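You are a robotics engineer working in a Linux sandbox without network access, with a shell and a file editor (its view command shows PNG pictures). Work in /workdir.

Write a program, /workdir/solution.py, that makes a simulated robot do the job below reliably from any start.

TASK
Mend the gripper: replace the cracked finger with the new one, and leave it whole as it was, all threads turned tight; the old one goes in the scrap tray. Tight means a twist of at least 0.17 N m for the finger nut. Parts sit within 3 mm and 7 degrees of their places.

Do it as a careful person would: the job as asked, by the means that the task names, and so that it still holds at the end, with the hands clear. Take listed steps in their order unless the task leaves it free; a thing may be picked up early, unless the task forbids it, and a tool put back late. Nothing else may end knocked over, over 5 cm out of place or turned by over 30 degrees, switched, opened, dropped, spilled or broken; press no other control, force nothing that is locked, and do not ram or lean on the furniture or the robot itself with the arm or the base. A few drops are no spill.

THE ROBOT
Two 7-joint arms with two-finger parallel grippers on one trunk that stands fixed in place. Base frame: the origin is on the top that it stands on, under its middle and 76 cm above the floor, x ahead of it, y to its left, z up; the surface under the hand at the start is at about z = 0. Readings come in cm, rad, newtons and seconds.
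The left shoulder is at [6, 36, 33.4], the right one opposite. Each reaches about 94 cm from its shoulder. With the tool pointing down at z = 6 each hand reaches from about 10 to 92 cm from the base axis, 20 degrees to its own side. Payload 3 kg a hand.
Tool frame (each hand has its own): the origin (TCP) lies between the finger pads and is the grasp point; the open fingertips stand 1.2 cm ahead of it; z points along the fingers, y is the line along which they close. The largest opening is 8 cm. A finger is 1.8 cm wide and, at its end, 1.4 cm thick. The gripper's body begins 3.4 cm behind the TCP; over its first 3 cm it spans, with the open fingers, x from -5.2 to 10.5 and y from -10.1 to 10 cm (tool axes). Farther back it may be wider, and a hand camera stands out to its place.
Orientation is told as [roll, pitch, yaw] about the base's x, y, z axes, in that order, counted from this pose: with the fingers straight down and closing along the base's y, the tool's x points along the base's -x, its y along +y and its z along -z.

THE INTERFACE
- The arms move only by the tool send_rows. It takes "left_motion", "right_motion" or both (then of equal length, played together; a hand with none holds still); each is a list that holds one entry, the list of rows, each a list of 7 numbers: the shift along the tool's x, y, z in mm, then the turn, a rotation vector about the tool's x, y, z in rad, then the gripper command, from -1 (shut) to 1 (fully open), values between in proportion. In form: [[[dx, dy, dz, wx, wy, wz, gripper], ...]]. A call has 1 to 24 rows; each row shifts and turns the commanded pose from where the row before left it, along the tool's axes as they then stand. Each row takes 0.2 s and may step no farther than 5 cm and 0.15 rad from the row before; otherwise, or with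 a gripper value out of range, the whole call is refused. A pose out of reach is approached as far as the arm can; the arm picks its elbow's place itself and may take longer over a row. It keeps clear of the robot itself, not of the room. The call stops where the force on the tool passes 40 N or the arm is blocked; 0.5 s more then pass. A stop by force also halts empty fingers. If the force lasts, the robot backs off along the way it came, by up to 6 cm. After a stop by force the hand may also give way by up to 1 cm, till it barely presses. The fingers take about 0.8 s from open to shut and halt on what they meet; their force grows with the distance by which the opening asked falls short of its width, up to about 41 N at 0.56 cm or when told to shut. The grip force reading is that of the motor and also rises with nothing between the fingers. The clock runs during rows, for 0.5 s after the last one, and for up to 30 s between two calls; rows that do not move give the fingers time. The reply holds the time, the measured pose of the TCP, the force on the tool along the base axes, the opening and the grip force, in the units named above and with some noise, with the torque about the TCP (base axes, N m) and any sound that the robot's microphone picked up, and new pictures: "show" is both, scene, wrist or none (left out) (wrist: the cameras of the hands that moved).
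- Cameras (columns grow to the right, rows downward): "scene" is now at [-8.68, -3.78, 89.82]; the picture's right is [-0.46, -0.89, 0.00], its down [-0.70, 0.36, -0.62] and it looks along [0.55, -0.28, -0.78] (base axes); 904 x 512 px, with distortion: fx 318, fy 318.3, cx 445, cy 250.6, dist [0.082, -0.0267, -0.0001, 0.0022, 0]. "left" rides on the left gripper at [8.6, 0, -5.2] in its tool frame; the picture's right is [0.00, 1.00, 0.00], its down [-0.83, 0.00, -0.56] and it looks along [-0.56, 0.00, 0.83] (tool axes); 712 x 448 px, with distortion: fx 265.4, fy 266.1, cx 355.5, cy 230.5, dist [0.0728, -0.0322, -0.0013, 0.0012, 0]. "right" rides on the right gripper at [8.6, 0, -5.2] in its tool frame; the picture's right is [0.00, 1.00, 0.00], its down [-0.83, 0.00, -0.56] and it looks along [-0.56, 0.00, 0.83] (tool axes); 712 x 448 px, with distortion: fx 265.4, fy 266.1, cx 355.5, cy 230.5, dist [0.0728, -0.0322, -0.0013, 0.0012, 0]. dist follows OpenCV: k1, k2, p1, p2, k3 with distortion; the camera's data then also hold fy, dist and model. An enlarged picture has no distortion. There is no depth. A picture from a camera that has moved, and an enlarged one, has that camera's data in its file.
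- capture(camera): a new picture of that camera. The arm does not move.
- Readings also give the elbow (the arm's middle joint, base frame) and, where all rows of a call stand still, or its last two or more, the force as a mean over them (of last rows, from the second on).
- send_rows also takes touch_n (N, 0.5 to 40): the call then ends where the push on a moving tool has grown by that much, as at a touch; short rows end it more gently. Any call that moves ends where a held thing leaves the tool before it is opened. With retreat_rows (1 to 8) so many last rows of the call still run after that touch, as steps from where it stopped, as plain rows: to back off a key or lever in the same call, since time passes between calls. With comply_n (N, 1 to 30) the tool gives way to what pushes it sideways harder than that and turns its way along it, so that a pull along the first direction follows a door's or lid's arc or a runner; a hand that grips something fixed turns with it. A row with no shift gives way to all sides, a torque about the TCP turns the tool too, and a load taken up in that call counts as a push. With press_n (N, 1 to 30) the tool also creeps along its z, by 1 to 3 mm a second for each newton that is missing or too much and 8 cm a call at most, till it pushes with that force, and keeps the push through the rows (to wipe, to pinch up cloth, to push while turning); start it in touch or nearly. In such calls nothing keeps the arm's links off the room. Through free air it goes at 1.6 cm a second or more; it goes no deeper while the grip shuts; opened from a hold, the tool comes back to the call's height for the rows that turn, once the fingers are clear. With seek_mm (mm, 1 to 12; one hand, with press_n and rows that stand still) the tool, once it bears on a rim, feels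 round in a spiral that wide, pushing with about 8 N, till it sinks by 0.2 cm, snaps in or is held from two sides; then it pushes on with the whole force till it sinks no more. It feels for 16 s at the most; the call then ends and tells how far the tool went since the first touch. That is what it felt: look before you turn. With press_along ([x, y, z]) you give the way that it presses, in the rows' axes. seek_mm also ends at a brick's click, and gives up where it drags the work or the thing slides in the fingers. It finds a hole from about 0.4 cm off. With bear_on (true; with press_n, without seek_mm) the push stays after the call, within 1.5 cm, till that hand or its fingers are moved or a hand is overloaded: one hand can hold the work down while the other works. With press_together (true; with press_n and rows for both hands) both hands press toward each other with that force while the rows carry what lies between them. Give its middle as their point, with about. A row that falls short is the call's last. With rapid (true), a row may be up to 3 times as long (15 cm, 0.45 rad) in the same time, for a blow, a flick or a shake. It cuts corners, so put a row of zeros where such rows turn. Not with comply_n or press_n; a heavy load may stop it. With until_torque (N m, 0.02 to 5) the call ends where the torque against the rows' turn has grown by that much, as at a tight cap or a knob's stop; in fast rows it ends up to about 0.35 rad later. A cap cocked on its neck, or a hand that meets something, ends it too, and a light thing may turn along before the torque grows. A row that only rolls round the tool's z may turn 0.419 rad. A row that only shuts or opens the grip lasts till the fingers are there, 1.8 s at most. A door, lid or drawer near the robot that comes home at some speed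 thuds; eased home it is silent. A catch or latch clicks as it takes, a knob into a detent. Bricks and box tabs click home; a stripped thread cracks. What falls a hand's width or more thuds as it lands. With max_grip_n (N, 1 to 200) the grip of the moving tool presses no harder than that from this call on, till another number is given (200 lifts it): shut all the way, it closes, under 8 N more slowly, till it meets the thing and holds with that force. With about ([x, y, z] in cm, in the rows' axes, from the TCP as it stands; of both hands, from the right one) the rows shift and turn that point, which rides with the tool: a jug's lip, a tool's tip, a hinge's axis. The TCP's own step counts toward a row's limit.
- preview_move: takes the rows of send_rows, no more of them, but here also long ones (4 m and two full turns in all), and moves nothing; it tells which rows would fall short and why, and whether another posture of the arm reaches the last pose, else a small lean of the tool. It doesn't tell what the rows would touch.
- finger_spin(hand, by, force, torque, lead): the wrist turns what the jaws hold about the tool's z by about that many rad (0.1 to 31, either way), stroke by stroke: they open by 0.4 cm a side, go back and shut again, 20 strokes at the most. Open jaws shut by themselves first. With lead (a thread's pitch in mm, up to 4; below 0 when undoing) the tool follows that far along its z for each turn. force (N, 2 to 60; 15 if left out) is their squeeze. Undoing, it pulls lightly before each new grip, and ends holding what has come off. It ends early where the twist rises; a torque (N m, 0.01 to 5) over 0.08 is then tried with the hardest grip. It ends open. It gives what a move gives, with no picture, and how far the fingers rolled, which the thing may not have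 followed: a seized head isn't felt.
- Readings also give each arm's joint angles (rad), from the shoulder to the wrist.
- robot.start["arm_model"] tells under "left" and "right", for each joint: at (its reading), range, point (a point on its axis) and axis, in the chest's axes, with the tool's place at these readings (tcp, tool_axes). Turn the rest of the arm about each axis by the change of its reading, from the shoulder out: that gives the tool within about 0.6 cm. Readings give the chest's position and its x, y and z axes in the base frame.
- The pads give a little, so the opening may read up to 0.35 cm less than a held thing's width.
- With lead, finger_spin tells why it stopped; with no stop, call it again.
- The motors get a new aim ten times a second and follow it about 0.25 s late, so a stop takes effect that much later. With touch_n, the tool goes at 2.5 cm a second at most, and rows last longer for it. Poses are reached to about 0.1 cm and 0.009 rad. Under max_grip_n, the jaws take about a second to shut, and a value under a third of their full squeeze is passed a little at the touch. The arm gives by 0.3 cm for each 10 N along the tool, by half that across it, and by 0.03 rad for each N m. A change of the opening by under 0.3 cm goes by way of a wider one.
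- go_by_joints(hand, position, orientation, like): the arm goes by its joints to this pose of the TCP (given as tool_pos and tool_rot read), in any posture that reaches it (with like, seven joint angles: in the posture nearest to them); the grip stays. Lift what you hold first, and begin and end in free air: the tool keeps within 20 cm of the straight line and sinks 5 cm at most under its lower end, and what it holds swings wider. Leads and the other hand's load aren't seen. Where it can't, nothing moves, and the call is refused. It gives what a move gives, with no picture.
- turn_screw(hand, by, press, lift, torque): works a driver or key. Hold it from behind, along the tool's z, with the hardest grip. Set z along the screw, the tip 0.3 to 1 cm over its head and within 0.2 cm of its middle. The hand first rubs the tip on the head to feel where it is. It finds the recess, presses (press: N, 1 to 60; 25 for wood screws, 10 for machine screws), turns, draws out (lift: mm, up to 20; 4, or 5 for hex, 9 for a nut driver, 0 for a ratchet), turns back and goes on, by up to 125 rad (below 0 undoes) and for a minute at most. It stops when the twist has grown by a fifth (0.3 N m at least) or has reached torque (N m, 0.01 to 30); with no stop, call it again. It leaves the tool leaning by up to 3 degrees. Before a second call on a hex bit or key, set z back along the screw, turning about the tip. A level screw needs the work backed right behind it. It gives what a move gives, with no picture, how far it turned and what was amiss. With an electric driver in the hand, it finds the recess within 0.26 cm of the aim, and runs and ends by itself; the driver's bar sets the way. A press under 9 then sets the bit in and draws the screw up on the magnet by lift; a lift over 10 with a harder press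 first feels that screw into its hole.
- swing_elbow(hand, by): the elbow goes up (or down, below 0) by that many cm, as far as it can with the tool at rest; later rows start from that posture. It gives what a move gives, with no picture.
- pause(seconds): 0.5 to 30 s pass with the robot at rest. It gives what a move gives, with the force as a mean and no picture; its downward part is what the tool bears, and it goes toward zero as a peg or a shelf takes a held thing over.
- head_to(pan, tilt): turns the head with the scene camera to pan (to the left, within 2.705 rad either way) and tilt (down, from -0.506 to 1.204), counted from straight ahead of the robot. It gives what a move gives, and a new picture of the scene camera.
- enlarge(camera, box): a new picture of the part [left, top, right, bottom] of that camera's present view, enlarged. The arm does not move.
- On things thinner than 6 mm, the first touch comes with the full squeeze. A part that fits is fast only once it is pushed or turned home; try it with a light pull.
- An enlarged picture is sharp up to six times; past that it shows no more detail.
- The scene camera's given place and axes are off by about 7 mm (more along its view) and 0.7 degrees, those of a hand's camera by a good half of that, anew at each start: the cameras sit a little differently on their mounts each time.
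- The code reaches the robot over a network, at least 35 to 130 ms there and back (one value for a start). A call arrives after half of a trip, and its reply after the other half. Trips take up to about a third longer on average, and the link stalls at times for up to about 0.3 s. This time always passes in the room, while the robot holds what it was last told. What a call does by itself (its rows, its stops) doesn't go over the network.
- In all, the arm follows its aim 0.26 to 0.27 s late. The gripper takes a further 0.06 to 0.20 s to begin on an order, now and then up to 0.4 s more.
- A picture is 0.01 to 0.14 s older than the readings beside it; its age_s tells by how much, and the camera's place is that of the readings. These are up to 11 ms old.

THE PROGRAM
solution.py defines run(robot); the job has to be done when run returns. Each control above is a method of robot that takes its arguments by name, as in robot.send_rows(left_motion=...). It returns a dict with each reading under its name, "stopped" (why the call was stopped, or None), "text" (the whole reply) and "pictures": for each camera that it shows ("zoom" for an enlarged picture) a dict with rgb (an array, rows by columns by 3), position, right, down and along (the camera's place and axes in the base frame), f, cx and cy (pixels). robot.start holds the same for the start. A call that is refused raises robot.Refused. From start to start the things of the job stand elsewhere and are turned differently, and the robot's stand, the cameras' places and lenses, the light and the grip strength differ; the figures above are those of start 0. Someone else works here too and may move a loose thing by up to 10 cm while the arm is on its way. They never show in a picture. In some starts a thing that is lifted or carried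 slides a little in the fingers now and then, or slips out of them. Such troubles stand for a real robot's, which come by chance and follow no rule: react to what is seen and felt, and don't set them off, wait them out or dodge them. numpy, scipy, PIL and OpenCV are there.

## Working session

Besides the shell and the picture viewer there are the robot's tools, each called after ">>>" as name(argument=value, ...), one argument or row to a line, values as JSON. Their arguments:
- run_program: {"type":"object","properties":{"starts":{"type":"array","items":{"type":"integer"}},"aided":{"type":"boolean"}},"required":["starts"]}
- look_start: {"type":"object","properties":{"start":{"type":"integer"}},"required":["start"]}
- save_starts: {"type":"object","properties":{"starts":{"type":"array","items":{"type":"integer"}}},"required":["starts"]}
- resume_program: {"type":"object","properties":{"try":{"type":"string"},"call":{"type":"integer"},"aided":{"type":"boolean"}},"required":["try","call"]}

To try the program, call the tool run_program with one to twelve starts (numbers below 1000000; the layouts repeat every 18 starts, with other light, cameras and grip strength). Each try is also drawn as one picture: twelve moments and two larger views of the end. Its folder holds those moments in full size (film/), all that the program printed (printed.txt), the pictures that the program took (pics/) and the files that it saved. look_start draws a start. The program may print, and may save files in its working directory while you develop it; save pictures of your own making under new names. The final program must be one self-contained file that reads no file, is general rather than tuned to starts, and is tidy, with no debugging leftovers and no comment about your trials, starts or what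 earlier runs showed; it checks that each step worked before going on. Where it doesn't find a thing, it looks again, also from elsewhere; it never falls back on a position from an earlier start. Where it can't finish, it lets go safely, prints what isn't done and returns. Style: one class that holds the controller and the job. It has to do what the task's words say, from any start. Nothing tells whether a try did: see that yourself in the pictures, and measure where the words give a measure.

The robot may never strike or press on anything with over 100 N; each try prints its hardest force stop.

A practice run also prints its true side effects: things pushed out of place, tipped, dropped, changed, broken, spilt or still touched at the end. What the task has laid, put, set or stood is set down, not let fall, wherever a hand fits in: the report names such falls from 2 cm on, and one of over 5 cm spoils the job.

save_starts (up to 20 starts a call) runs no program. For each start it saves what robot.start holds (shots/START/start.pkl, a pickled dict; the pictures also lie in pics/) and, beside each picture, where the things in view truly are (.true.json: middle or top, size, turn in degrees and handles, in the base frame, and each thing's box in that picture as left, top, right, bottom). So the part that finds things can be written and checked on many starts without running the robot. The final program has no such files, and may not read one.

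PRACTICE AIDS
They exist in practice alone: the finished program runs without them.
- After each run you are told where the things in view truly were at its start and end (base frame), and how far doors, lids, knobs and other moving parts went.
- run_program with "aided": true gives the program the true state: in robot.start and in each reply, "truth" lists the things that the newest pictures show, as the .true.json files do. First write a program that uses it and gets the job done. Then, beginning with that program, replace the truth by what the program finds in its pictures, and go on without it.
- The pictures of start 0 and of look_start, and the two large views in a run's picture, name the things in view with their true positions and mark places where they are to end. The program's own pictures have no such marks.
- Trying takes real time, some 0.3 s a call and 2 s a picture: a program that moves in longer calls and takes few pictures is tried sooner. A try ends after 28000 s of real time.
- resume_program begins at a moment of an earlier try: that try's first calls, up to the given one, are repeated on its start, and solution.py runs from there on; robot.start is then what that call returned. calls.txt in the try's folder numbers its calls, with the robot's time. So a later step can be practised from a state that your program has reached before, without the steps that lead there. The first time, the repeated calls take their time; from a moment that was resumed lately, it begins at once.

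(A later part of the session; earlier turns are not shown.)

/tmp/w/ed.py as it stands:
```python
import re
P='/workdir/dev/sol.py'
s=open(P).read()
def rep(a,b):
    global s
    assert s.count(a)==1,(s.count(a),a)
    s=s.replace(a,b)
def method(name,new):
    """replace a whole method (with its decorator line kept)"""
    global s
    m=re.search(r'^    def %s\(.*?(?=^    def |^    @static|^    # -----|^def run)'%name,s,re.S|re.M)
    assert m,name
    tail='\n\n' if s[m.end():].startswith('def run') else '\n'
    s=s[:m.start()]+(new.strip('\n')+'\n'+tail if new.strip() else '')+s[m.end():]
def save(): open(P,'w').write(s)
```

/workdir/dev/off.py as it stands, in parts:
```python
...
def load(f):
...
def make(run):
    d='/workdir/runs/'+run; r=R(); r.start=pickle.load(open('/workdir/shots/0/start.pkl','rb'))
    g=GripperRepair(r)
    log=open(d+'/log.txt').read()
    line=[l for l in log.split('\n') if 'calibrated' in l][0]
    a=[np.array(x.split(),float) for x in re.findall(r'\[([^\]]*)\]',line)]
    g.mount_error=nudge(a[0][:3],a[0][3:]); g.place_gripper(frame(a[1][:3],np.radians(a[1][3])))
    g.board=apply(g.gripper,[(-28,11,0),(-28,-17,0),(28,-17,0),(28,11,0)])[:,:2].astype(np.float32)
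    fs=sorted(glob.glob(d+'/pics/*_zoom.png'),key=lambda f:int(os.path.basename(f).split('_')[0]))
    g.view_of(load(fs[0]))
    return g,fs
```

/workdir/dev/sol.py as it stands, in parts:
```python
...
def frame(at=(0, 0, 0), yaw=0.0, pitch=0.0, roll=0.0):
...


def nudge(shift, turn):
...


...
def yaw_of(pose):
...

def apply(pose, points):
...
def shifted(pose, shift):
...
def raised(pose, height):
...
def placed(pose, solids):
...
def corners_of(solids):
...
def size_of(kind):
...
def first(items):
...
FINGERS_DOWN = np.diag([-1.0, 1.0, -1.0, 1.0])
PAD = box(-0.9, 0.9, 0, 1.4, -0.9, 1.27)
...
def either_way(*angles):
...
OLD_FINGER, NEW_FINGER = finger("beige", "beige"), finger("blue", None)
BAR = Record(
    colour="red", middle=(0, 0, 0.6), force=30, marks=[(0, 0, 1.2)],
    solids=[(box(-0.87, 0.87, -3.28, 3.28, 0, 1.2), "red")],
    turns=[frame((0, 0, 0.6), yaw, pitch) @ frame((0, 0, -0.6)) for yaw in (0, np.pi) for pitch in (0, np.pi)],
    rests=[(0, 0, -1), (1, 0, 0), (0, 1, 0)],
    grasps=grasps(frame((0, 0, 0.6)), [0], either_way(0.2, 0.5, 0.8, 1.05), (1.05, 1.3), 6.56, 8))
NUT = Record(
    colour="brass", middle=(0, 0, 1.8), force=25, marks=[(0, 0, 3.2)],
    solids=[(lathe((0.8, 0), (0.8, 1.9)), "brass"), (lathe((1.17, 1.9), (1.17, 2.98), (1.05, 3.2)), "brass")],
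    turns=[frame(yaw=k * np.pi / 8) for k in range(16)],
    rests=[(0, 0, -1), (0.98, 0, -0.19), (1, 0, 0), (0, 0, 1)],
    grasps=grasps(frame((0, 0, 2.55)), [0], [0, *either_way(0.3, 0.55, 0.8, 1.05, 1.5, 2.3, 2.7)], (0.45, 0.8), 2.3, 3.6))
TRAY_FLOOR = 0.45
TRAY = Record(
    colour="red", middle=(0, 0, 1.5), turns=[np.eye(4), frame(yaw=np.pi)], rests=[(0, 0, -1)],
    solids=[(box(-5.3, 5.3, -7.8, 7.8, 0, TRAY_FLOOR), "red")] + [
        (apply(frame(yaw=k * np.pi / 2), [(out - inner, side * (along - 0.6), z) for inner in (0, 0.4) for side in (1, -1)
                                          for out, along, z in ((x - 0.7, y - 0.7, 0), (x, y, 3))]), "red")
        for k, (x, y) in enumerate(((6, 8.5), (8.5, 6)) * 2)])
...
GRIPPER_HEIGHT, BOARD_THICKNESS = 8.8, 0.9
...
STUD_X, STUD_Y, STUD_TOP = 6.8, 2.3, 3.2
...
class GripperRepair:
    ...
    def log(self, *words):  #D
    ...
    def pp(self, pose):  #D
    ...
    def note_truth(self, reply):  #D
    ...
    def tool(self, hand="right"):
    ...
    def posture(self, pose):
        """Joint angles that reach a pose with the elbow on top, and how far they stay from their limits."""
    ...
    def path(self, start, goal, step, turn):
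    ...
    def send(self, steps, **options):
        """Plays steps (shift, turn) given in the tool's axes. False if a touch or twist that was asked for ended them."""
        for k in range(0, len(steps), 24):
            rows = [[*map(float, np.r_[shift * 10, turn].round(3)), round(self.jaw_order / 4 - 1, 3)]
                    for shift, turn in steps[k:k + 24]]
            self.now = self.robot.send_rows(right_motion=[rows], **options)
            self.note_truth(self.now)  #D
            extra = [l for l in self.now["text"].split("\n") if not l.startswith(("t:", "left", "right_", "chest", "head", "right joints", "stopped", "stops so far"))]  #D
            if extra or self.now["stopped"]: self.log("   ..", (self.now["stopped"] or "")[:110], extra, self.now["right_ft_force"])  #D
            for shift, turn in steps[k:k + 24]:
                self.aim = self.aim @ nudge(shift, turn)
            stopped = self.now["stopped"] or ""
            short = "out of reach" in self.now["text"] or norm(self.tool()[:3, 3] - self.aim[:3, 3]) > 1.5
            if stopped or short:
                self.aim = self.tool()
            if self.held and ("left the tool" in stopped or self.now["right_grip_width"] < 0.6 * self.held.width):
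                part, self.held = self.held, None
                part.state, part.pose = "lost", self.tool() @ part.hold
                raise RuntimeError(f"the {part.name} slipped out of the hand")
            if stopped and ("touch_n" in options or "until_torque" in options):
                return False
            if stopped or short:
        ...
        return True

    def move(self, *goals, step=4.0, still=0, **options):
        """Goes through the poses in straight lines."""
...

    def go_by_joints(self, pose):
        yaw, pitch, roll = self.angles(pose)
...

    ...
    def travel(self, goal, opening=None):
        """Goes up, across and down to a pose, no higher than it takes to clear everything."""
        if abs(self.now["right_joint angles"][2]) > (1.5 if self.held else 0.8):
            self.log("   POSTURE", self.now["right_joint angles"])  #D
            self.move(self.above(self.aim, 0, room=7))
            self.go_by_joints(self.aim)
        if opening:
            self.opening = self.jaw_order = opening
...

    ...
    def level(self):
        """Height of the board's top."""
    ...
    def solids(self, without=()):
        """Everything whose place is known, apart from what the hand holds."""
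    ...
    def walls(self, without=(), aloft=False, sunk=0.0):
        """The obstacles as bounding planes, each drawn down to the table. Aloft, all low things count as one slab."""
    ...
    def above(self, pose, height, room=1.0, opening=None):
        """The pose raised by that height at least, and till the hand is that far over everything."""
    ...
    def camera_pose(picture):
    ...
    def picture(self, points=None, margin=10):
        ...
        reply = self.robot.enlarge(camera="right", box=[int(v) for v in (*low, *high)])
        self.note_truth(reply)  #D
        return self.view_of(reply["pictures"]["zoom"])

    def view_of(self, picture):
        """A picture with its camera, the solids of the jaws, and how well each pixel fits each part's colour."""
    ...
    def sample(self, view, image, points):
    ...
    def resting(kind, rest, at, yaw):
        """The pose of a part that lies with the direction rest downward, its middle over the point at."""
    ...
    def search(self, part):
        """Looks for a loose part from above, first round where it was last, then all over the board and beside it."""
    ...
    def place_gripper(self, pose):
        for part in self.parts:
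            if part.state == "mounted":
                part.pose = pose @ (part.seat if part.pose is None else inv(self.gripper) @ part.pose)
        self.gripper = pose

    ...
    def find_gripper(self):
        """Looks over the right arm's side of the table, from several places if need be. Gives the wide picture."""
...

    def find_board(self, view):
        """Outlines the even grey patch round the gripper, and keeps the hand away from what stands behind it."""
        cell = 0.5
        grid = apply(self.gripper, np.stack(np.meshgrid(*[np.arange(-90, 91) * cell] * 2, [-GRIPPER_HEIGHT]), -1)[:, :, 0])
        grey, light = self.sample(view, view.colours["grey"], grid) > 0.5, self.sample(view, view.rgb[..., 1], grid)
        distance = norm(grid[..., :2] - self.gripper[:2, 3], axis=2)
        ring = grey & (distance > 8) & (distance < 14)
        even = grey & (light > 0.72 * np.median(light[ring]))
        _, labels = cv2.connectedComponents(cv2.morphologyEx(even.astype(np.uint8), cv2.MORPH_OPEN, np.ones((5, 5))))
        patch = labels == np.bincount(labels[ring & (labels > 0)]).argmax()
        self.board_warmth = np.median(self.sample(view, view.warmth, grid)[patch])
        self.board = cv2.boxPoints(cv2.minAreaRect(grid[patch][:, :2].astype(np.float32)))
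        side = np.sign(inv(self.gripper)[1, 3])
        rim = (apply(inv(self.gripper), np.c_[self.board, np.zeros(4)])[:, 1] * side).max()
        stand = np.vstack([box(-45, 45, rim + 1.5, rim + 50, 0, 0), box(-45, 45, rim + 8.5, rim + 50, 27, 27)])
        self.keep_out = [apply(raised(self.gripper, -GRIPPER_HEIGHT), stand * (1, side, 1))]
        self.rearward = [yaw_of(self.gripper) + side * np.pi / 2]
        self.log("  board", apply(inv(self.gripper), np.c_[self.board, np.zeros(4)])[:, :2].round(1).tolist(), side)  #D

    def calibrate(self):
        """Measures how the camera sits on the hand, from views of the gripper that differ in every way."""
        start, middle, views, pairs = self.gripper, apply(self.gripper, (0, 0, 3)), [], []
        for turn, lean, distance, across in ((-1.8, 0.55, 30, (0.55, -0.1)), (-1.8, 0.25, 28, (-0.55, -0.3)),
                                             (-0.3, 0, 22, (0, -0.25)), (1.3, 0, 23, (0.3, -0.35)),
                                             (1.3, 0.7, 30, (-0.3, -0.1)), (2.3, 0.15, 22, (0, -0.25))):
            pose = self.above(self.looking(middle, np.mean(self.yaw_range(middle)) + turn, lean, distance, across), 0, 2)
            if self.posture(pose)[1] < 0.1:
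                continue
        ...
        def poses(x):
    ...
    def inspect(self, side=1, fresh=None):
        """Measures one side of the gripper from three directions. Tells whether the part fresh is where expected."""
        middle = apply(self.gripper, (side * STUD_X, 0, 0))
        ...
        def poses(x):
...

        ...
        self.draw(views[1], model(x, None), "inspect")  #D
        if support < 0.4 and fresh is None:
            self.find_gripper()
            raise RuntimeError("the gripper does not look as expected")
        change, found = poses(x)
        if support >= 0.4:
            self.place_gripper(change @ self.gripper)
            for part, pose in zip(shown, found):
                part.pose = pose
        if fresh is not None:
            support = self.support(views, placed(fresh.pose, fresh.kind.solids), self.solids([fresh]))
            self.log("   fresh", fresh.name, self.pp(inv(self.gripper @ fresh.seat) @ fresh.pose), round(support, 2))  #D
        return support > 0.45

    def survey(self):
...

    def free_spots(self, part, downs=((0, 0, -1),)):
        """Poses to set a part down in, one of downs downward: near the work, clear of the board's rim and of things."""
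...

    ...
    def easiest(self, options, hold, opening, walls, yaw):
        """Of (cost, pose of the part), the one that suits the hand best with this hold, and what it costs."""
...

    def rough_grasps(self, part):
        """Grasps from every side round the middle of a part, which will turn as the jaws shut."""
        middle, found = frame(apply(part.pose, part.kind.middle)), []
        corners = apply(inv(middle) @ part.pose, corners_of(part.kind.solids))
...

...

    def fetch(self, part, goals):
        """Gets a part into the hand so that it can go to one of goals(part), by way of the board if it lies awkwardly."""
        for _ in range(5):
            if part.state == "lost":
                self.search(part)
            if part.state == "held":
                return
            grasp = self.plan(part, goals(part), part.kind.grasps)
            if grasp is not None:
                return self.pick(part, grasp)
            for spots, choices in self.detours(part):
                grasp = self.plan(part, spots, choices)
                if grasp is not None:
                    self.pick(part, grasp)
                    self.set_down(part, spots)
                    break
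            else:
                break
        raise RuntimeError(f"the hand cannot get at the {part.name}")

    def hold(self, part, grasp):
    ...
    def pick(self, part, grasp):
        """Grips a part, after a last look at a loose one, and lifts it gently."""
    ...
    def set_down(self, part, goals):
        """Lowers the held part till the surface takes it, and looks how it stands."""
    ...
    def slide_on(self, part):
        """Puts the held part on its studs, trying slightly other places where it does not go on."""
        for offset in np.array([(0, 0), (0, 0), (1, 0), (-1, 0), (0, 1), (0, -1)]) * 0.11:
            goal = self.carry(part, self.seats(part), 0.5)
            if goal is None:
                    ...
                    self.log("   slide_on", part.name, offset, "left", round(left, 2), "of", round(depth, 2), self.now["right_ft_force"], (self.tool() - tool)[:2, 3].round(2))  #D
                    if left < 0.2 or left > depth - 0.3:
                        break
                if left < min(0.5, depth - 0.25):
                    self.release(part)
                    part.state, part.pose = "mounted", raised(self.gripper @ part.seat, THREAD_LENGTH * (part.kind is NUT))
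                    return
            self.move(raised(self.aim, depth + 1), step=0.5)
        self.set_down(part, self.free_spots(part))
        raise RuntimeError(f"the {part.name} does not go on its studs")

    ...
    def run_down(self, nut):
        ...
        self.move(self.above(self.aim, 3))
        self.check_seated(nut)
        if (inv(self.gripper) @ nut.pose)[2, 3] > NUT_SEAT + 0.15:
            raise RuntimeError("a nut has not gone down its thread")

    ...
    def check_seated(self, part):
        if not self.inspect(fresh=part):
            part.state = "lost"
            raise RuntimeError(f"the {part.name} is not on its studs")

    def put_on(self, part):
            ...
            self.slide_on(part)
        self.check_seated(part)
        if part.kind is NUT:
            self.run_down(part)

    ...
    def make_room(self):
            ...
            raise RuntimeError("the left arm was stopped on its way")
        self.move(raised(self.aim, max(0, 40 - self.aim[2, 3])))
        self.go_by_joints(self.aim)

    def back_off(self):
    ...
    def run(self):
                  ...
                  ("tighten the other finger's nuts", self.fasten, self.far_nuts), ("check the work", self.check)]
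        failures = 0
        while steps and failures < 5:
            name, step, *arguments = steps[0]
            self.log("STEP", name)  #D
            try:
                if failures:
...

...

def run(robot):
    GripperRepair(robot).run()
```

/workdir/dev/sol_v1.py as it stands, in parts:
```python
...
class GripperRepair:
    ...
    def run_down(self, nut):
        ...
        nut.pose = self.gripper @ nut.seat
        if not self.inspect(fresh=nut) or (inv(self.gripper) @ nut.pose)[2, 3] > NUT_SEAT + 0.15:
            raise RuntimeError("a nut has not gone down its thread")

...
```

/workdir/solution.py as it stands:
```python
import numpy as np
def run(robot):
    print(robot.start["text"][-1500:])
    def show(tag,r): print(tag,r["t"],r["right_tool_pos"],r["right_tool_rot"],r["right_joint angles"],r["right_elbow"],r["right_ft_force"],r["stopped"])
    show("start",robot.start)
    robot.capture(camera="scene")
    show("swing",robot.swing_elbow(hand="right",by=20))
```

```bash
cd /workdir && cat > /tmp/w/e5.py <<'EOF'
exec(open('/tmp/w/ed.py').read())
# mount from a real reading
rep('''        self.note_truth(reply)  #D
        return self.view_of(reply["pictures"]["zoom"])''','''        self.note_truth(reply)  #D
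        self.mount = inv(self.tool()) @ self.camera_pose(reply["pictures"]["zoom"])
        return self.view_of(reply["pictures"]["zoom"])''')
# posture
method('go_by_joints','''
    def straighten(self):
        """Puts the elbow back on top. The hand swings wide meanwhile, so this is done high up and well out."""
        azimuth = self.azimuth(self.aim[:3, 3])
        pose = frame(self.shoulder + (62 * np.cos(azimuth), 62 * np.sin(azimuth), 5), azimuth) @ FINGERS_DOWN
        self.move(raised(self.aim, max(0, pose[2, 3] - self.aim[2, 3])), pose)
        self.now = self.robot.go_by_joints(hand="right", position=pose[:3, 3].tolist(), orientation=[0, 0, float(azimuth)],
                                           like=self.posture(pose)[0].tolist())
        self.log("   straightened", self.now["right_joint angles"], self.now["stopped"])  #D
        self.aim = self.tool()
        if self.now["stopped"]:
            raise RuntimeError("the arm was stopped while it changed its posture")
''')
rep('''        if abs(self.now["right_joint angles"][2]) > (1.5 if self.held else 0.8):
            self.log("   POSTURE", self.now["right_joint angles"])  #D
            self.move(self.above(self.aim, 0, room=7))
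            self.go_by_joints(self.aim)
''','''        if abs(self.now["right_joint angles"][2]) > 0.9 and not self.held:
            self.log("   POSTURE", self.now["right_joint angles"])  #D
            self.straighten()
''')
rep('''        self.move(raised(self.aim, max(0, 40 - self.aim[2, 3])))
        self.go_by_joints(self.aim)
''','''        self.straighten()
''')
# bar grasps
rep('''    grasps=grasps(frame((0, 0, 0.6)), [0], either_way(0.2, 0.5, 0.8, 1.05), (1.05, 1.3), 6.56, 8))''',
'''    # The pads stay a gap above the bar's underside, as the finger beneath it is just as wide.
    grasps=[grasps(frame((0.25 * np.sign(lean), 0, gap - apply(frame(pitch=lean) @ FINGERS_DOWN, PAD)[:, 2].min())),
                   [0], [lean], [0], 6.56, 8, cost)[0]
            for lean in either_way(0.2, 0.5, 0.8, 1.05) for gap, cost in ((0.25, 0), (0.45, 0.4))])''')
method('find_board','''
    def find_board(self, view):
        """Outlines the even grey patch round the gripper, and the leaflet that leans back behind it."""
        cell, ground = 0.5, raised(self.gripper, -GRIPPER_HEIGHT)
        plan = np.stack(np.meshgrid(*[np.arange(-90, 91) * cell] * 2, [0]), -1)[:, :, 0]
        grid, distance = apply(ground, plan), norm(plan, axis=2)
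        grey, light = self.sample(view, view.colours["grey"], grid) > 0.5, self.sample(view, view.rgb[..., 1], grid)
        light /= np.median(light[grey & (distance > 8) & (distance < 14)])

        def areas(mask):
            return cv2.connectedComponents(cv2.morphologyEx(mask.astype(np.uint8), cv2.MORPH_OPEN, np.ones((5, 5))))[1]

        labels = areas(grey & (light > 0.72))
        patch = np.isin(labels, labels[distance < 10]) & (labels > 0)
        self.board_warmth = np.median(self.sample(view, view.warmth, grid)[patch])
        self.board = cv2.boxPoints(cv2.minAreaRect(grid[patch][:, :2].astype(np.float32)))
        side = np.sign(inv(self.gripper)[1, 3])
        self.rearward = [yaw_of(self.gripper) + side * np.pi / 2]
        behind = plan[..., 1] * side > (plan[patch][:, 1] * side).max() + 1.5
        labels = areas(grey & (light > 0.45) & behind)
        sizes = np.bincount(labels[labels > 0], minlength=1) * cell ** 2
        foot = plan[labels == sizes.argmax() if sizes.max() > 250 else behind]
        foot = foot[ConvexHull(foot[:, :2]).vertices]
        self.keep_out = [apply(ground, np.vstack([foot + (x * wide, back * side, z) for x in (-1, 1) for wide, back, z
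                                                  in ((1, -0.5, 0), (3, 6.5, 27), (3, 50, 27))]))]
        self.log("  board", apply(inv(self.gripper), np.c_[self.board, np.zeros(4)])[:, :2].round(1).tolist(), side, sizes.max(), foot[:, :2].tolist())  #D
''')
# inspect / seat check
rep('''        if support < 0.4 and fresh is None:
            self.find_gripper()
            raise RuntimeError("the gripper does not look as expected")
        change, found = poses(x)
        if support >= 0.4:
            self.place_gripper(change @ self.gripper)
            for part, pose in zip(shown, found):
                part.pose = pose
        if fresh is not None:
            support = self.support(views, placed(fresh.pose, fresh.kind.solids), self.solids([fresh]))
            self.log("   fresh", fresh.name, self.pp(inv(self.gripper @ fresh.seat) @ fresh.pose), round(support, 2))  #D
        return support > 0.45
''','''        if support < 0.4:
            before = self.gripper
            self.find_gripper()
            if fresh is not None and np.allclose(apply(before, (STUD_X, 0, 0)), apply(self.gripper, (STUD_X, 0, 0)), atol=0.6):
                fresh.state = "lost"
            raise RuntimeError("the gripper does not look as expected")
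        change, found = poses(x)
        self.place_gripper(change @ self.gripper)
        for part, pose in zip(shown, found):
            part.pose = pose
        if fresh is not None:
            support = self.support(views, placed(fresh.pose, fresh.kind.solids), self.solids([fresh]))
            self.log("   fresh", fresh.name, self.pp(inv(self.gripper @ fresh.seat) @ fresh.pose), round(support, 2))  #D
            if support < 0.4:
                fresh.state = "lost"
                raise RuntimeError(f"the {fresh.name} is not on its studs")
''')
rep('''"""Measures one side of the gripper from three directions. Tells whether the part fresh is where expected."""''','''"""Measures one side of the gripper from three directions, and makes sure that the part fresh is on it."""''')
method('check_seated','')
rep('''        self.check_seated(nut)
''','''        self.inspect(fresh=nut)
''')
rep('''        self.check_seated(part)
''','''        self.inspect(fresh=part)
''')
rep('''        if part.state == "mounted":
            self.inspect()
            if part.kind is NUT:''','''        if part.state == "mounted":
            self.inspect(fresh=part)
            if part.kind is NUT:''')
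# seek
rep('''            if stopped and ("touch_n" in options or "until_torque" in options):
                return False''','''            if stopped and options.keys() & {"touch_n", "until_torque", "seek_mm"}:
                return False''')
rep('''        for offset in np.array([(0, 0), (0, 0), (1, 0), (-1, 0), (0, 1), (0, -1)]) * 0.11:
''','''        for attempt, offset in enumerate(np.array([(0, 0), (0, 0), (1, 0), (-1, 0), (0, 1), (0, -1)]) * 0.11):
''')
rep('''                    if left < 0.2 or left > depth - 0.3:
                        break
''','''                    if left < 0.2 or left > depth - 0.3:
                        break
                if attempt and left > depth - 0.25 and part is not self.new:
                    self.move(still=2, press_n=5, seek_mm=3, press_along=(-self.aim[2, :3]).round(3).tolist())
                    self.aim = self.tool()
                    left = self.aim[2, 3] - tool[2, 3]
                    self.log("   seek", part.name, "left", round(left, 2), self.now["right_ft_force"], (self.tool() - tool)[:2, 3].round(2))  #D
''')
# dev: state dump and resume
rep('''            self.log("STEP", name)  #D
''','''            self.log("STEP", name); dump(self, len(steps))  #D
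''')
rep('''        failures = 0
        while steps''','''        failures = 0
        steps = steps[-getattr(self, "todo", 99):]  #D
        while steps''')
rep('''def run(robot):
''','''import pickle, io, base64  #D
KINDS = dict(old=OLD_FINGER, new=NEW_FINGER, bar=BAR, nut=NUT, tray=TRAY)  #D
RESUME = None  #D
class P(pickle.Pickler):  #D
    def persistent_id(self, o): return next((k for k, v in KINDS.items() if v is o), None)  #D
class U(pickle.Unpickler):  #D
    def persistent_load(self, k): return KINDS[k]  #D
def dump(g, todo):  #D
    d = {k: v for k, v in g.__dict__.items() if k not in ("robot", "now", "lens")}  #D
    d["now"] = {k: v for k, v in g.now.items() if k not in ("pictures", "truth")}; d["todo"] = todo  #D
    d["lens"] = {**g.lens, "rgb": g.lens["rgb"].shape}  #D
    with open(f"state{g.now['t']:07.1f}.pkl", "wb") as f: P(f).dump(d)  #D
def restore(data, robot=None):  #D
    g = GripperRepair.__new__(GripperRepair); g.__dict__ = U(io.BytesIO(data)).load(); g.robot = robot  #D
    g.lens["rgb"] = np.zeros(g.lens["rgb"], np.uint8)  #D
    return g  #D
def run(robot):
    if RESUME: return restore(base64.b64decode(RESUME), robot).run()  #D
''')
save()
EOF
python3 /tmp/w/e5.py && cat > dev/build.py <<'EOF'
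import sys,base64,re
src=open('/workdir/dev/sol.py').read()
if len(sys.argv)>1 and sys.argv[1]=='final':
    src=''.join(l for l in src.splitlines(True) if not l.rstrip().endswith('#D'))
if len(sys.argv)>1 and sys.argv[1]=='resume':   # resume RUN TIME
    d='/workdir/runs/'+sys.argv[2]; t=float(sys.argv[3])
    src=src.replace('RESUME = None','RESUME = %r'%base64.b64encode(open(f'{d}/state{t:07.1f}.pkl','rb').read()).decode())
    print('call',[l.strip() for l in open(d+'/calls.txt') if re.match(r'\d+ [\d.]+ s',l) and float(l.split()[1])<=t+0.01][-1])
open('/workdir/solution.py','w').write(src)
compile(src,'solution.py','exec'); print(len(src.splitlines()),'lines')
EOF
sed -i 's/^    g=GripperRepair(r)$/    g=GripperRepair(r); g.mount[:3,3]=(8.6,0,-5.2)/' dev/off.py
cat > /tmp/w/t4.py <<'EOF'
import sys,time; sys.path.insert(0,'/workdir/dev')
from off import *
GripperRepair.log=lambda self,*a: print(*a)
for s in [1,2,3,4,5,6,8,9,11,12,13,14]:
    g,fs=make(f'018_start{s}'); g.find_board(g.view_of(load(fs[0])))
for gr in BAR.grasps[::2]: print(g.pp(gr.pose@FINGERS_DOWN),apply(gr.pose,PAD)[:,2].min().round(2),gr.cost)
EOF
python3 /tmp/w/t4.py | cut -c1-250; grep -h "inspect" runs/018_start{1,2,3,4,5,8,13,14}/log.txt | awk '$1>370 && $1<415' | cut -c1-100
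```

```text
  board [[-27.5, 10.5], [-27.5, -17.0], [27.5, -17.0], [27.5, 10.5]] 1.0 859.0 [[-23.0, 22.0], [-21.0, 18.5], [-18.0, 18.5], [-5.0, 21.0], [2.5, 22.5], [19.5, 26.0], [20.0, 27.0], [20.5, 28.5], [24.5, 42.5], [24.5, 45.0], [-20.5, 45.0], [-27.5, 42.0]
  board [[-28.0, 10.5], [-28.0, -17.0], [27.5, -17.0], [27.5, 10.5]] 1.0 1452.5 [[-12.0, 13.5], [28.5, 13.5], [30.0, 15.0], [45.0, 36.0], [45.0, 45.0], [-20.0, 45.0], [-20.0, 43.5], [-15.5, 25.0], [-13.0, 15.0], [-12.5, 14.0]]
  board [[-28.0, 10.5], [-28.0, -17.0], [27.5, -17.0], [27.5, 10.5]] 1.0 740.75 [[7.0, 20.5], [11.0, 20.5], [12.0, 23.0], [19.0, 42.0], [19.5, 43.5], [19.5, 45.0], [-24.5, 45.0], [-30.5, 36.5], [-31.5, 35.0], [-31.5, 33.0], [-30.5, 30.5], [-29.5, 28.
  board [[-28.0, 10.5], [-28.0, -17.0], [27.5, -17.0], [27.5, 10.5]] 1.0 777.5 [[11.0, 19.5], [13.0, 19.5], [13.5, 20.5], [17.0, 28.5], [22.0, 40.0], [23.5, 43.5], [23.5, 45.0], [-22.5, 45.0], [-25.0, 43.5], [-26.0, 42.5], [-28.0, 40.0], [-29.0, 38.5
  board [[-28.0, 10.5], [-28.0, -17.0], [27.5, -17.0], [27.5, 10.5]] 1.0 656.25 [[-8.5, 26.5], [16.0, 26.0], [19.0, 26.0], [19.5, 26.5], [20.5, 28.5], [25.0, 39.0], [26.0, 43.5], [26.0, 45.0], [-17.0, 45.0], [-25.0, 43.5], [-26.0, 42.5], [-26.5, 41.5
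  board [[-27.8, 11.5], [-28.1, -16.5], [27.5, -17.1], [27.8, 10.9]] 1.0 881.0 [[-26.5, 21.5], [-25.5, 20.0], [-23.0, 20.0], [-18.0, 20.5], [14.0, 24.0], [15.5, 24.5], [16.0, 25.5], [17.5, 31.0], [20.5, 43.0], [20.5, 45.0], [-25.0, 45.0], [-25.5, 44.
  board [[-28.0, 10.5], [-28.0, -17.0], [27.5, -17.0], [27.5, 10.5]] 1.0 698.0 [[14.0, 25.0], [18.5, 25.0], [19.5, 27.0], [25.0, 39.0], [26.0, 44.0], [26.0, 45.0], [-18.0, 45.0], [-24.5, 44.0], [-26.0, 42.5], [-26.5, 41.5], [-26.5, 38.0], [-26.0, 36.
  board [[-28.0, 10.5], [-28.0, -17.0], [27.5, -17.0], [27.5, 10.5]] 1.0 924.5 [[19.5, 43.5], [19.5, 45.0], [-23.0, 45.0], [-27.0, 41.5], [-37.0, 27.5], [-40.5, 22.5], [-41.5, 21.0], [-41.5, 19.0], [-37.0, 19.0], [12.5, 20.5], [13.5, 23.5], [19.0, 41
  board [[-28.0, 10.5], [-28.0, -17.0], [27.5, -17.0], [27.5, 10.5]] 1.0 902.75 [[16.0, 19.5], [19.0, 19.5], [30.5, 42.5], [31.0, 44.0], [31.0, 45.0], [-26.0, 45.0], [-27.0, 43.5], [-27.0, 41.5], [-26.5, 39.5], [-23.0, 28.0], [-22.5, 26.5], [-22.0, 2
  board [[-28.0, 10.5], [-28.0, -17.0], [27.5, -17.0], [27.5, 10.5]] 1.0 769.25 [[18.0, 21.5], [29.0, 43.5], [29.0, 45.0], [-25.0, 45.0], [-26.0, 43.5], [-26.0, 40.5], [-25.0, 36.5], [-23.5, 31.0], [-23.0, 29.5], [-22.5, 29.0], [-20.5, 28.5], [14.5, 
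  board [[-27.5, 10.5], [-27.5, -16.5], [27.5, -16.5], [27.5, 10.5]] 1.0 732.5 [[-26.5, 22.0], [-26.0, 21.5], [-22.0, 21.5], [-10.5, 23.0], [-3.0, 24.0], [15.0, 26.5], [16.0, 30.5], [19.0, 44.0], [19.0, 45.0], [-21.0, 45.0], [-27.0, 43.0], [-32.0, 36
  board [[-28.0, 10.5], [-28.0, -17.0], [27.5, -17.0], [27.5, 10.5]] 1.0 833.25 [[-26.0, 45.0], [-26.0, 42.0], [-23.5, 34.5], [-20.0, 24.5], [-19.5, 23.5], [-11.0, 23.5], [21.5, 24.5], [22.0, 25.0], [23.0, 27.0], [30.0, 43.0], [30.0, 45.0]]
[ 0.25  0.    1.67  0.   11.46  0.  ] 0.25 0.1
[ -0.25   0.     1.67   0.   -11.46   0.  ] 0.25 0.1
[ 0.25  0.    1.8   0.   28.65  0.  ] 0.25 0.25
[ -0.25   0.     1.8    0.   -28.65   0.  ] 0.25 0.25
[ 0.25  0.    1.78  0.   45.84  0.  ] 0.25 0.4
[ -0.25   0.     1.78   0.   -45.84   0.  ] 0.25 0.4
[ 0.25  0.    1.66  0.   60.16  0.  ] 0.25 0.525
[ -0.25   0.     1.66   0.   -60.16   0.  ] 0.25 0.525
  408.8   inspect 1 [ 0.014 -0.024 -0.01   0.   ] support 0.82 [ 0.03 -0.01  0.02 -0.  ]
  392.2   inspect 1 [ 0.021 -0.023 -0.023  0.01 ] support 0.8 [ 0.03 -0.01  0.02 -0.01]
  389.4   inspect 1 [ 0.008 -0.01  -0.013 -0.005] support 0.81 [ 0.01 -0.01  0.04  0.  ]
  409.8   inspect 1 [ 0.006 -0.002  0.018  0.001] support 0.79 [ 0.01  0.01  0.03 -0.  ]
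  381.3   inspect 1 [ 0.011  0.007 -0.017  0.003] support 0.84 [ 0.01 -0.02  0.04 -0.  ]
  387.3   inspect 1 [ 0.033  0.01   0.003 -0.001] support 0.71 [ 0.    0.01  0.02 -0.  ]
  390.5   inspect 1 [ 0.016  0.012 -0.019  0.005] support 0.77 [-0.    0.02  0.   -0.  ]
  393.8   inspect 1 [ 0.009 -0.003 -0.015  0.004] support 0.82 [ 0.02 -0.01  0.02 -0.  ]
```

```bash
cd /workdir && cat > /tmp/w/e6.py <<'EOF'
exec(open('/tmp/w/ed.py').read())
rep('''    grasps=grasps(frame((0, 0, 2.55)), [0], [0, *either_way(0.3, 0.55, 0.8, 1.05, 1.5, 2.3, 2.7)], (0.45, 0.8), 2.3, 3.6))''',
'''    grasps=grasps(frame((0, 0, 2.55)), [0], [0, *either_way(0.3, 0.55, 0.8, 1.05)], (0.45, 0.8), 2.3, 3.6)
    + grasps(frame((0, 0, 0.6)), [0], either_way(2.1, 2.35, 2.6), [1.0], 1.6, 3.6))''')
method('free_spots','''
    def free_spots(self, part, downs=((0, 0, -1),), count=24):
        """Poses to set a part down in, one of downs downward: near the work, clear of the board's rim and of things."""
        work, spots, size = apply(self.gripper, (STUD_X, 0, 0))[:2], [], 0.85 * size_of(part.kind)
        shapes = [cv2.convexHull(corners[:, :2].astype(np.float32)) for corners, _ in self.solids([part])]
        for x in np.arange(-36, 36, 2.0):
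            for y in np.arange(-24, 24, 2.0):
                at = apply(self.gripper, (x, y, -GRIPPER_HEIGHT))
                rim = cv2.pointPolygonTest(self.board, tuple(at[:2]), True) - size
                gap = min(-cv2.pointPolygonTest(shape, tuple(at[:2]), True) for shape in shapes) - size
                housing = -cv2.pointPolygonTest(shapes[0], tuple(at[:2]), True)
                if rim > 1 and gap > 2.5 and housing > 6:
                    spots.append((0.02 * norm(at[:2] - work) + 0.08 * max(0, 6 - rim) + 0.1 * max(0, 6 - gap)
                                  + 0.15 * max(0, 12.5 - housing), at))
        return [(cost, self.resting(part.kind, down, at, yaw)) for cost, at in sorted(spots, key=first)[:count]
                for down in downs for yaw in yaw_of(self.gripper) + np.arange(8) * np.pi / 4]
''')
method('detours','''
    def righting(self, part):
        """A grasp, and goals on the board, that get a part upright or nearer to it; None if there are none."""
        tilt = np.arccos(min(1, max((part.pose @ turn)[2, 2] for turn in part.kind.turns)))
        for rest in part.kind.rests:
            if rest[2] == -1 or np.arccos(-rest[2]) < tilt - 0.3:
                flat = self.resting(part.kind, rest, (0, 0, 0), 0)[:3, :3]
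                tipped = [frame(yaw=k * np.pi / 2, pitch=0.25)[:3, :3] @ (0, 0, -1) @ flat for k in range(4)]
                spots = self.free_spots(part, [rest], 12)
                spots += [(cost + 1, pose) for cost, pose in self.free_spots(part, tipped, 6)]
                grasp = self.plan(part, spots, part.kind.grasps)
                if grasp is not None:
                    return grasp, spots
        return None

    def shifting(self, part):
        """A grasp, and goals in the open, for a part that stays on the same side; goals to right it from come first."""
        start, spots = part.pose, self.free_spots(part, [-part.pose[2, :3]])
        handy = []
        for cost, part.pose in spots[:16]:
            pose = part.pose
            if self.righting(part):
                handy.append((cost - 3, pose))
        part.pose = start
        grasp = self.plan(part, handy + spots, self.rough_grasps(part))
        return grasp and (grasp, handy + spots)
''')
method('fetch','''
    def fetch(self, part, goals):
        """Gets a part into the hand so that it can go to one of goals(part), by way of the board if it lies awkwardly."""
        for _ in range(6):
            if part.state == "lost":
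                self.search(part)
            if part.state == "held":
                return
            grasp = self.plan(part, goals(part), part.kind.grasps)
            if grasp is None and part is self.old:
                grasp = self.plan(part, goals(part), self.rough_grasps(part))
            if grasp is not None:
                return self.pick(part, grasp)
            detour = self.righting(part) or self.shifting(part)
            if not detour:
                break
            self.pick(part, detour[0])
            self.set_down(part, detour[1])
        raise RuntimeError(f"the hand cannot get at the {part.name}")
''')
rep('''        """Grasps from every side round the middle of a part, which will turn as the jaws shut."""
        middle, found = frame(apply(part.pose, part.kind.middle)), []''','''        """A part's own grasps, and others from every side round its middle, in which it will turn as the jaws shut."""
        middle, found = frame(apply(part.pose, part.kind.middle)), list(part.kind.grasps)''')
rep('''            grasp = self.plan(part, goals(part), part.kind.grasps)
            if grasp is None and part is self.old:
                grasp = self.plan(part, goals(part), self.rough_grasps(part))
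''','''            grasp = self.plan(part, goals(part), self.all_grasps(part) if part is self.old else part.kind.grasps)
''')
s=s.replace('rough_grasps','all_grasps')
save()
EOF
python3 /tmp/w/e6.py; cat > /tmp/w/t2.py <<'EOF'
import sys,time; sys.path.insert(0,'/workdir/dev')
from off import *
GripperRepair.log=lambda self,*a: None
g,fs=make(sys.argv[2])
g.find_board(g.view_of(load(fs[0])))
g.found(g.tray,frame((39.6,-41.7,0.9),np.radians(45)))
rng=np.random.default_rng(int(sys.argv[3]))
g.aim=frame((55,-25,30))@FINGERS_DOWN
def trial(part,goals,pose):
    part.state,part.pose='loose',pose
    t=time.time(); chain=''
    for _ in range(6):
        gr=g.plan(part,goals(part),g.all_grasps(part) if part is g.old else part.kind.grasps)
        if gr is not None: chain+='D'; break
        d=g.righting(part); chain+='R' if d else 'S'; d=d or g.shifting(part)
        if not d: chain+='-FAIL'; break
        gr,spots=d; part.state='held'
        goal=g.easiest(spots,inv(gr.pose),gr.opening,g.walls(sunk=0.4),0)[1]; part.state='loose'
        down=-goal[2,:3]
        best=max(((np.dot(down,turn[:3,:3]@np.array(r)/norm(r)),turn[:3,:3]@np.array(r)) for r in part.kind.rests for turn in part.kind.turns),key=first)[1]
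        d=goal[:3,:3]@best/norm(best); ax=np.cross(d,(0,0,-1)); 
        R=nudge((0,0,0),ax/max(norm(ax),1e-9)*np.arccos(np.clip(-d[2],-1,1)))
        mid=apply(goal,part.kind.middle); p=R@goal; p=shifted(p,mid-apply(p,part.kind.middle))
        part.pose=raised(p,g.level()-apply(p,corners_of(part.kind.solids))[:,2].min())
    else: chain+='-LOOP'
    return f'{chain}({time.time()-t:.0f}s)'
for n in g.nuts+[g.bar,g.old]: n.state='lost'
for part,goals in ((g.new,g.seats),(g.old,g.tray_spots),(g.bar,g.seats),(g.nuts[0],g.seats)):
    for rest in part.kind.rests:
        out=[]
        for k in range(int(sys.argv[1])):
            u,v=[(rng.uniform(13,26),rng.uniform(-14,8)),(rng.uniform(-4,14),rng.uniform(-15,-9)),(rng.uniform(13,26),rng.uniform(-14,8)),(rng.uniform(0,12),rng.uniform(8,10))][k%4]
            yaw=rng.uniform(0,6.28)
            pose=g.resting(part.kind,rest,apply(g.gripper,(u,v,-GRIPPER_HEIGHT)),yaw)
            out.append(f'{u:.0f},{v:.0f}:'+trial(part,goals,pose))
        print(part.name,rest,*out,flush=True)
    part.state='lost'
EOF
time timeout 560 python3 /tmp/w/t2.py 4 018_start3 0 2>&1 | tail -20 | cut -c1-200
```

```text
new finger (0, 0, -1) 21,-8:D(0s) -4,-10:D(0s) 22,0:D(0s) 9,9:S-FAIL(6s)
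new finger (-1, 0, -0.094) 19,6:S-FAIL(6s) 7,-14:S-FAIL(6s) 16,-13:SD(6s) 1,9:SD(6s)
new finger (0, 0.937, 0.35) 19,7:SSSSSS-LOOP(30s) 10,-13:SSSSSS-LOOP(29s) 26,7:SSSSSS-LOOP(31s) 6,9:S-FAIL(6s)
new finger (0, -0.937, 0.35) 14,2:S-FAIL(5s) -3,-13:SSSSSS-LOOP(34s) 21,-2:SSSSSS-LOOP(31s) 7,10:S-FAIL(5s)
new finger (0.708, 0, 0.706) 18,6:SSSSSS-LOOP(111s) 9,-9:S-FAIL(16s) 17,5:SSSSSS-LOOP(108s) 12,10:S-FAIL(16s)
cracked finger (0, 0, -1) 24,-9:D(0s) 5,-12:D(0s) 22,-10:D(1s) 9,8:S-FAIL(7s)
cracked finger (-1, 0, -0.094) 24,-4:D(0s) -1,-11:D(0s) 19,8:D(0s) 10,9:S-FAIL(6s)
cracked finger (0, 0.937, 0.35) 26,3:D(0s) 0,-13:D(0s) 24,8:D(0s) 8,9:S-FAIL(4s)
cracked finger (0, -0.937, 0.35) 20,-12:D(0s) 11,-10:D(0s) 15,-5:S-FAIL(5s) 6,10:S-FAIL(5s)
cracked finger (0.708, 0, 0.706) 22,-7:D(0s) 12,-10:S-FAIL(16s) 16,-1:D(0s) 11,9:S-FAIL(18s)
clamp bar (0, 0, -1) 24,-1:D(0s) 3,-14:D(0s) 25,-10:D(0s) 11,10:D(0s)
real	9m20.013s
user	9m12.172s
sys	0m0.238s
```

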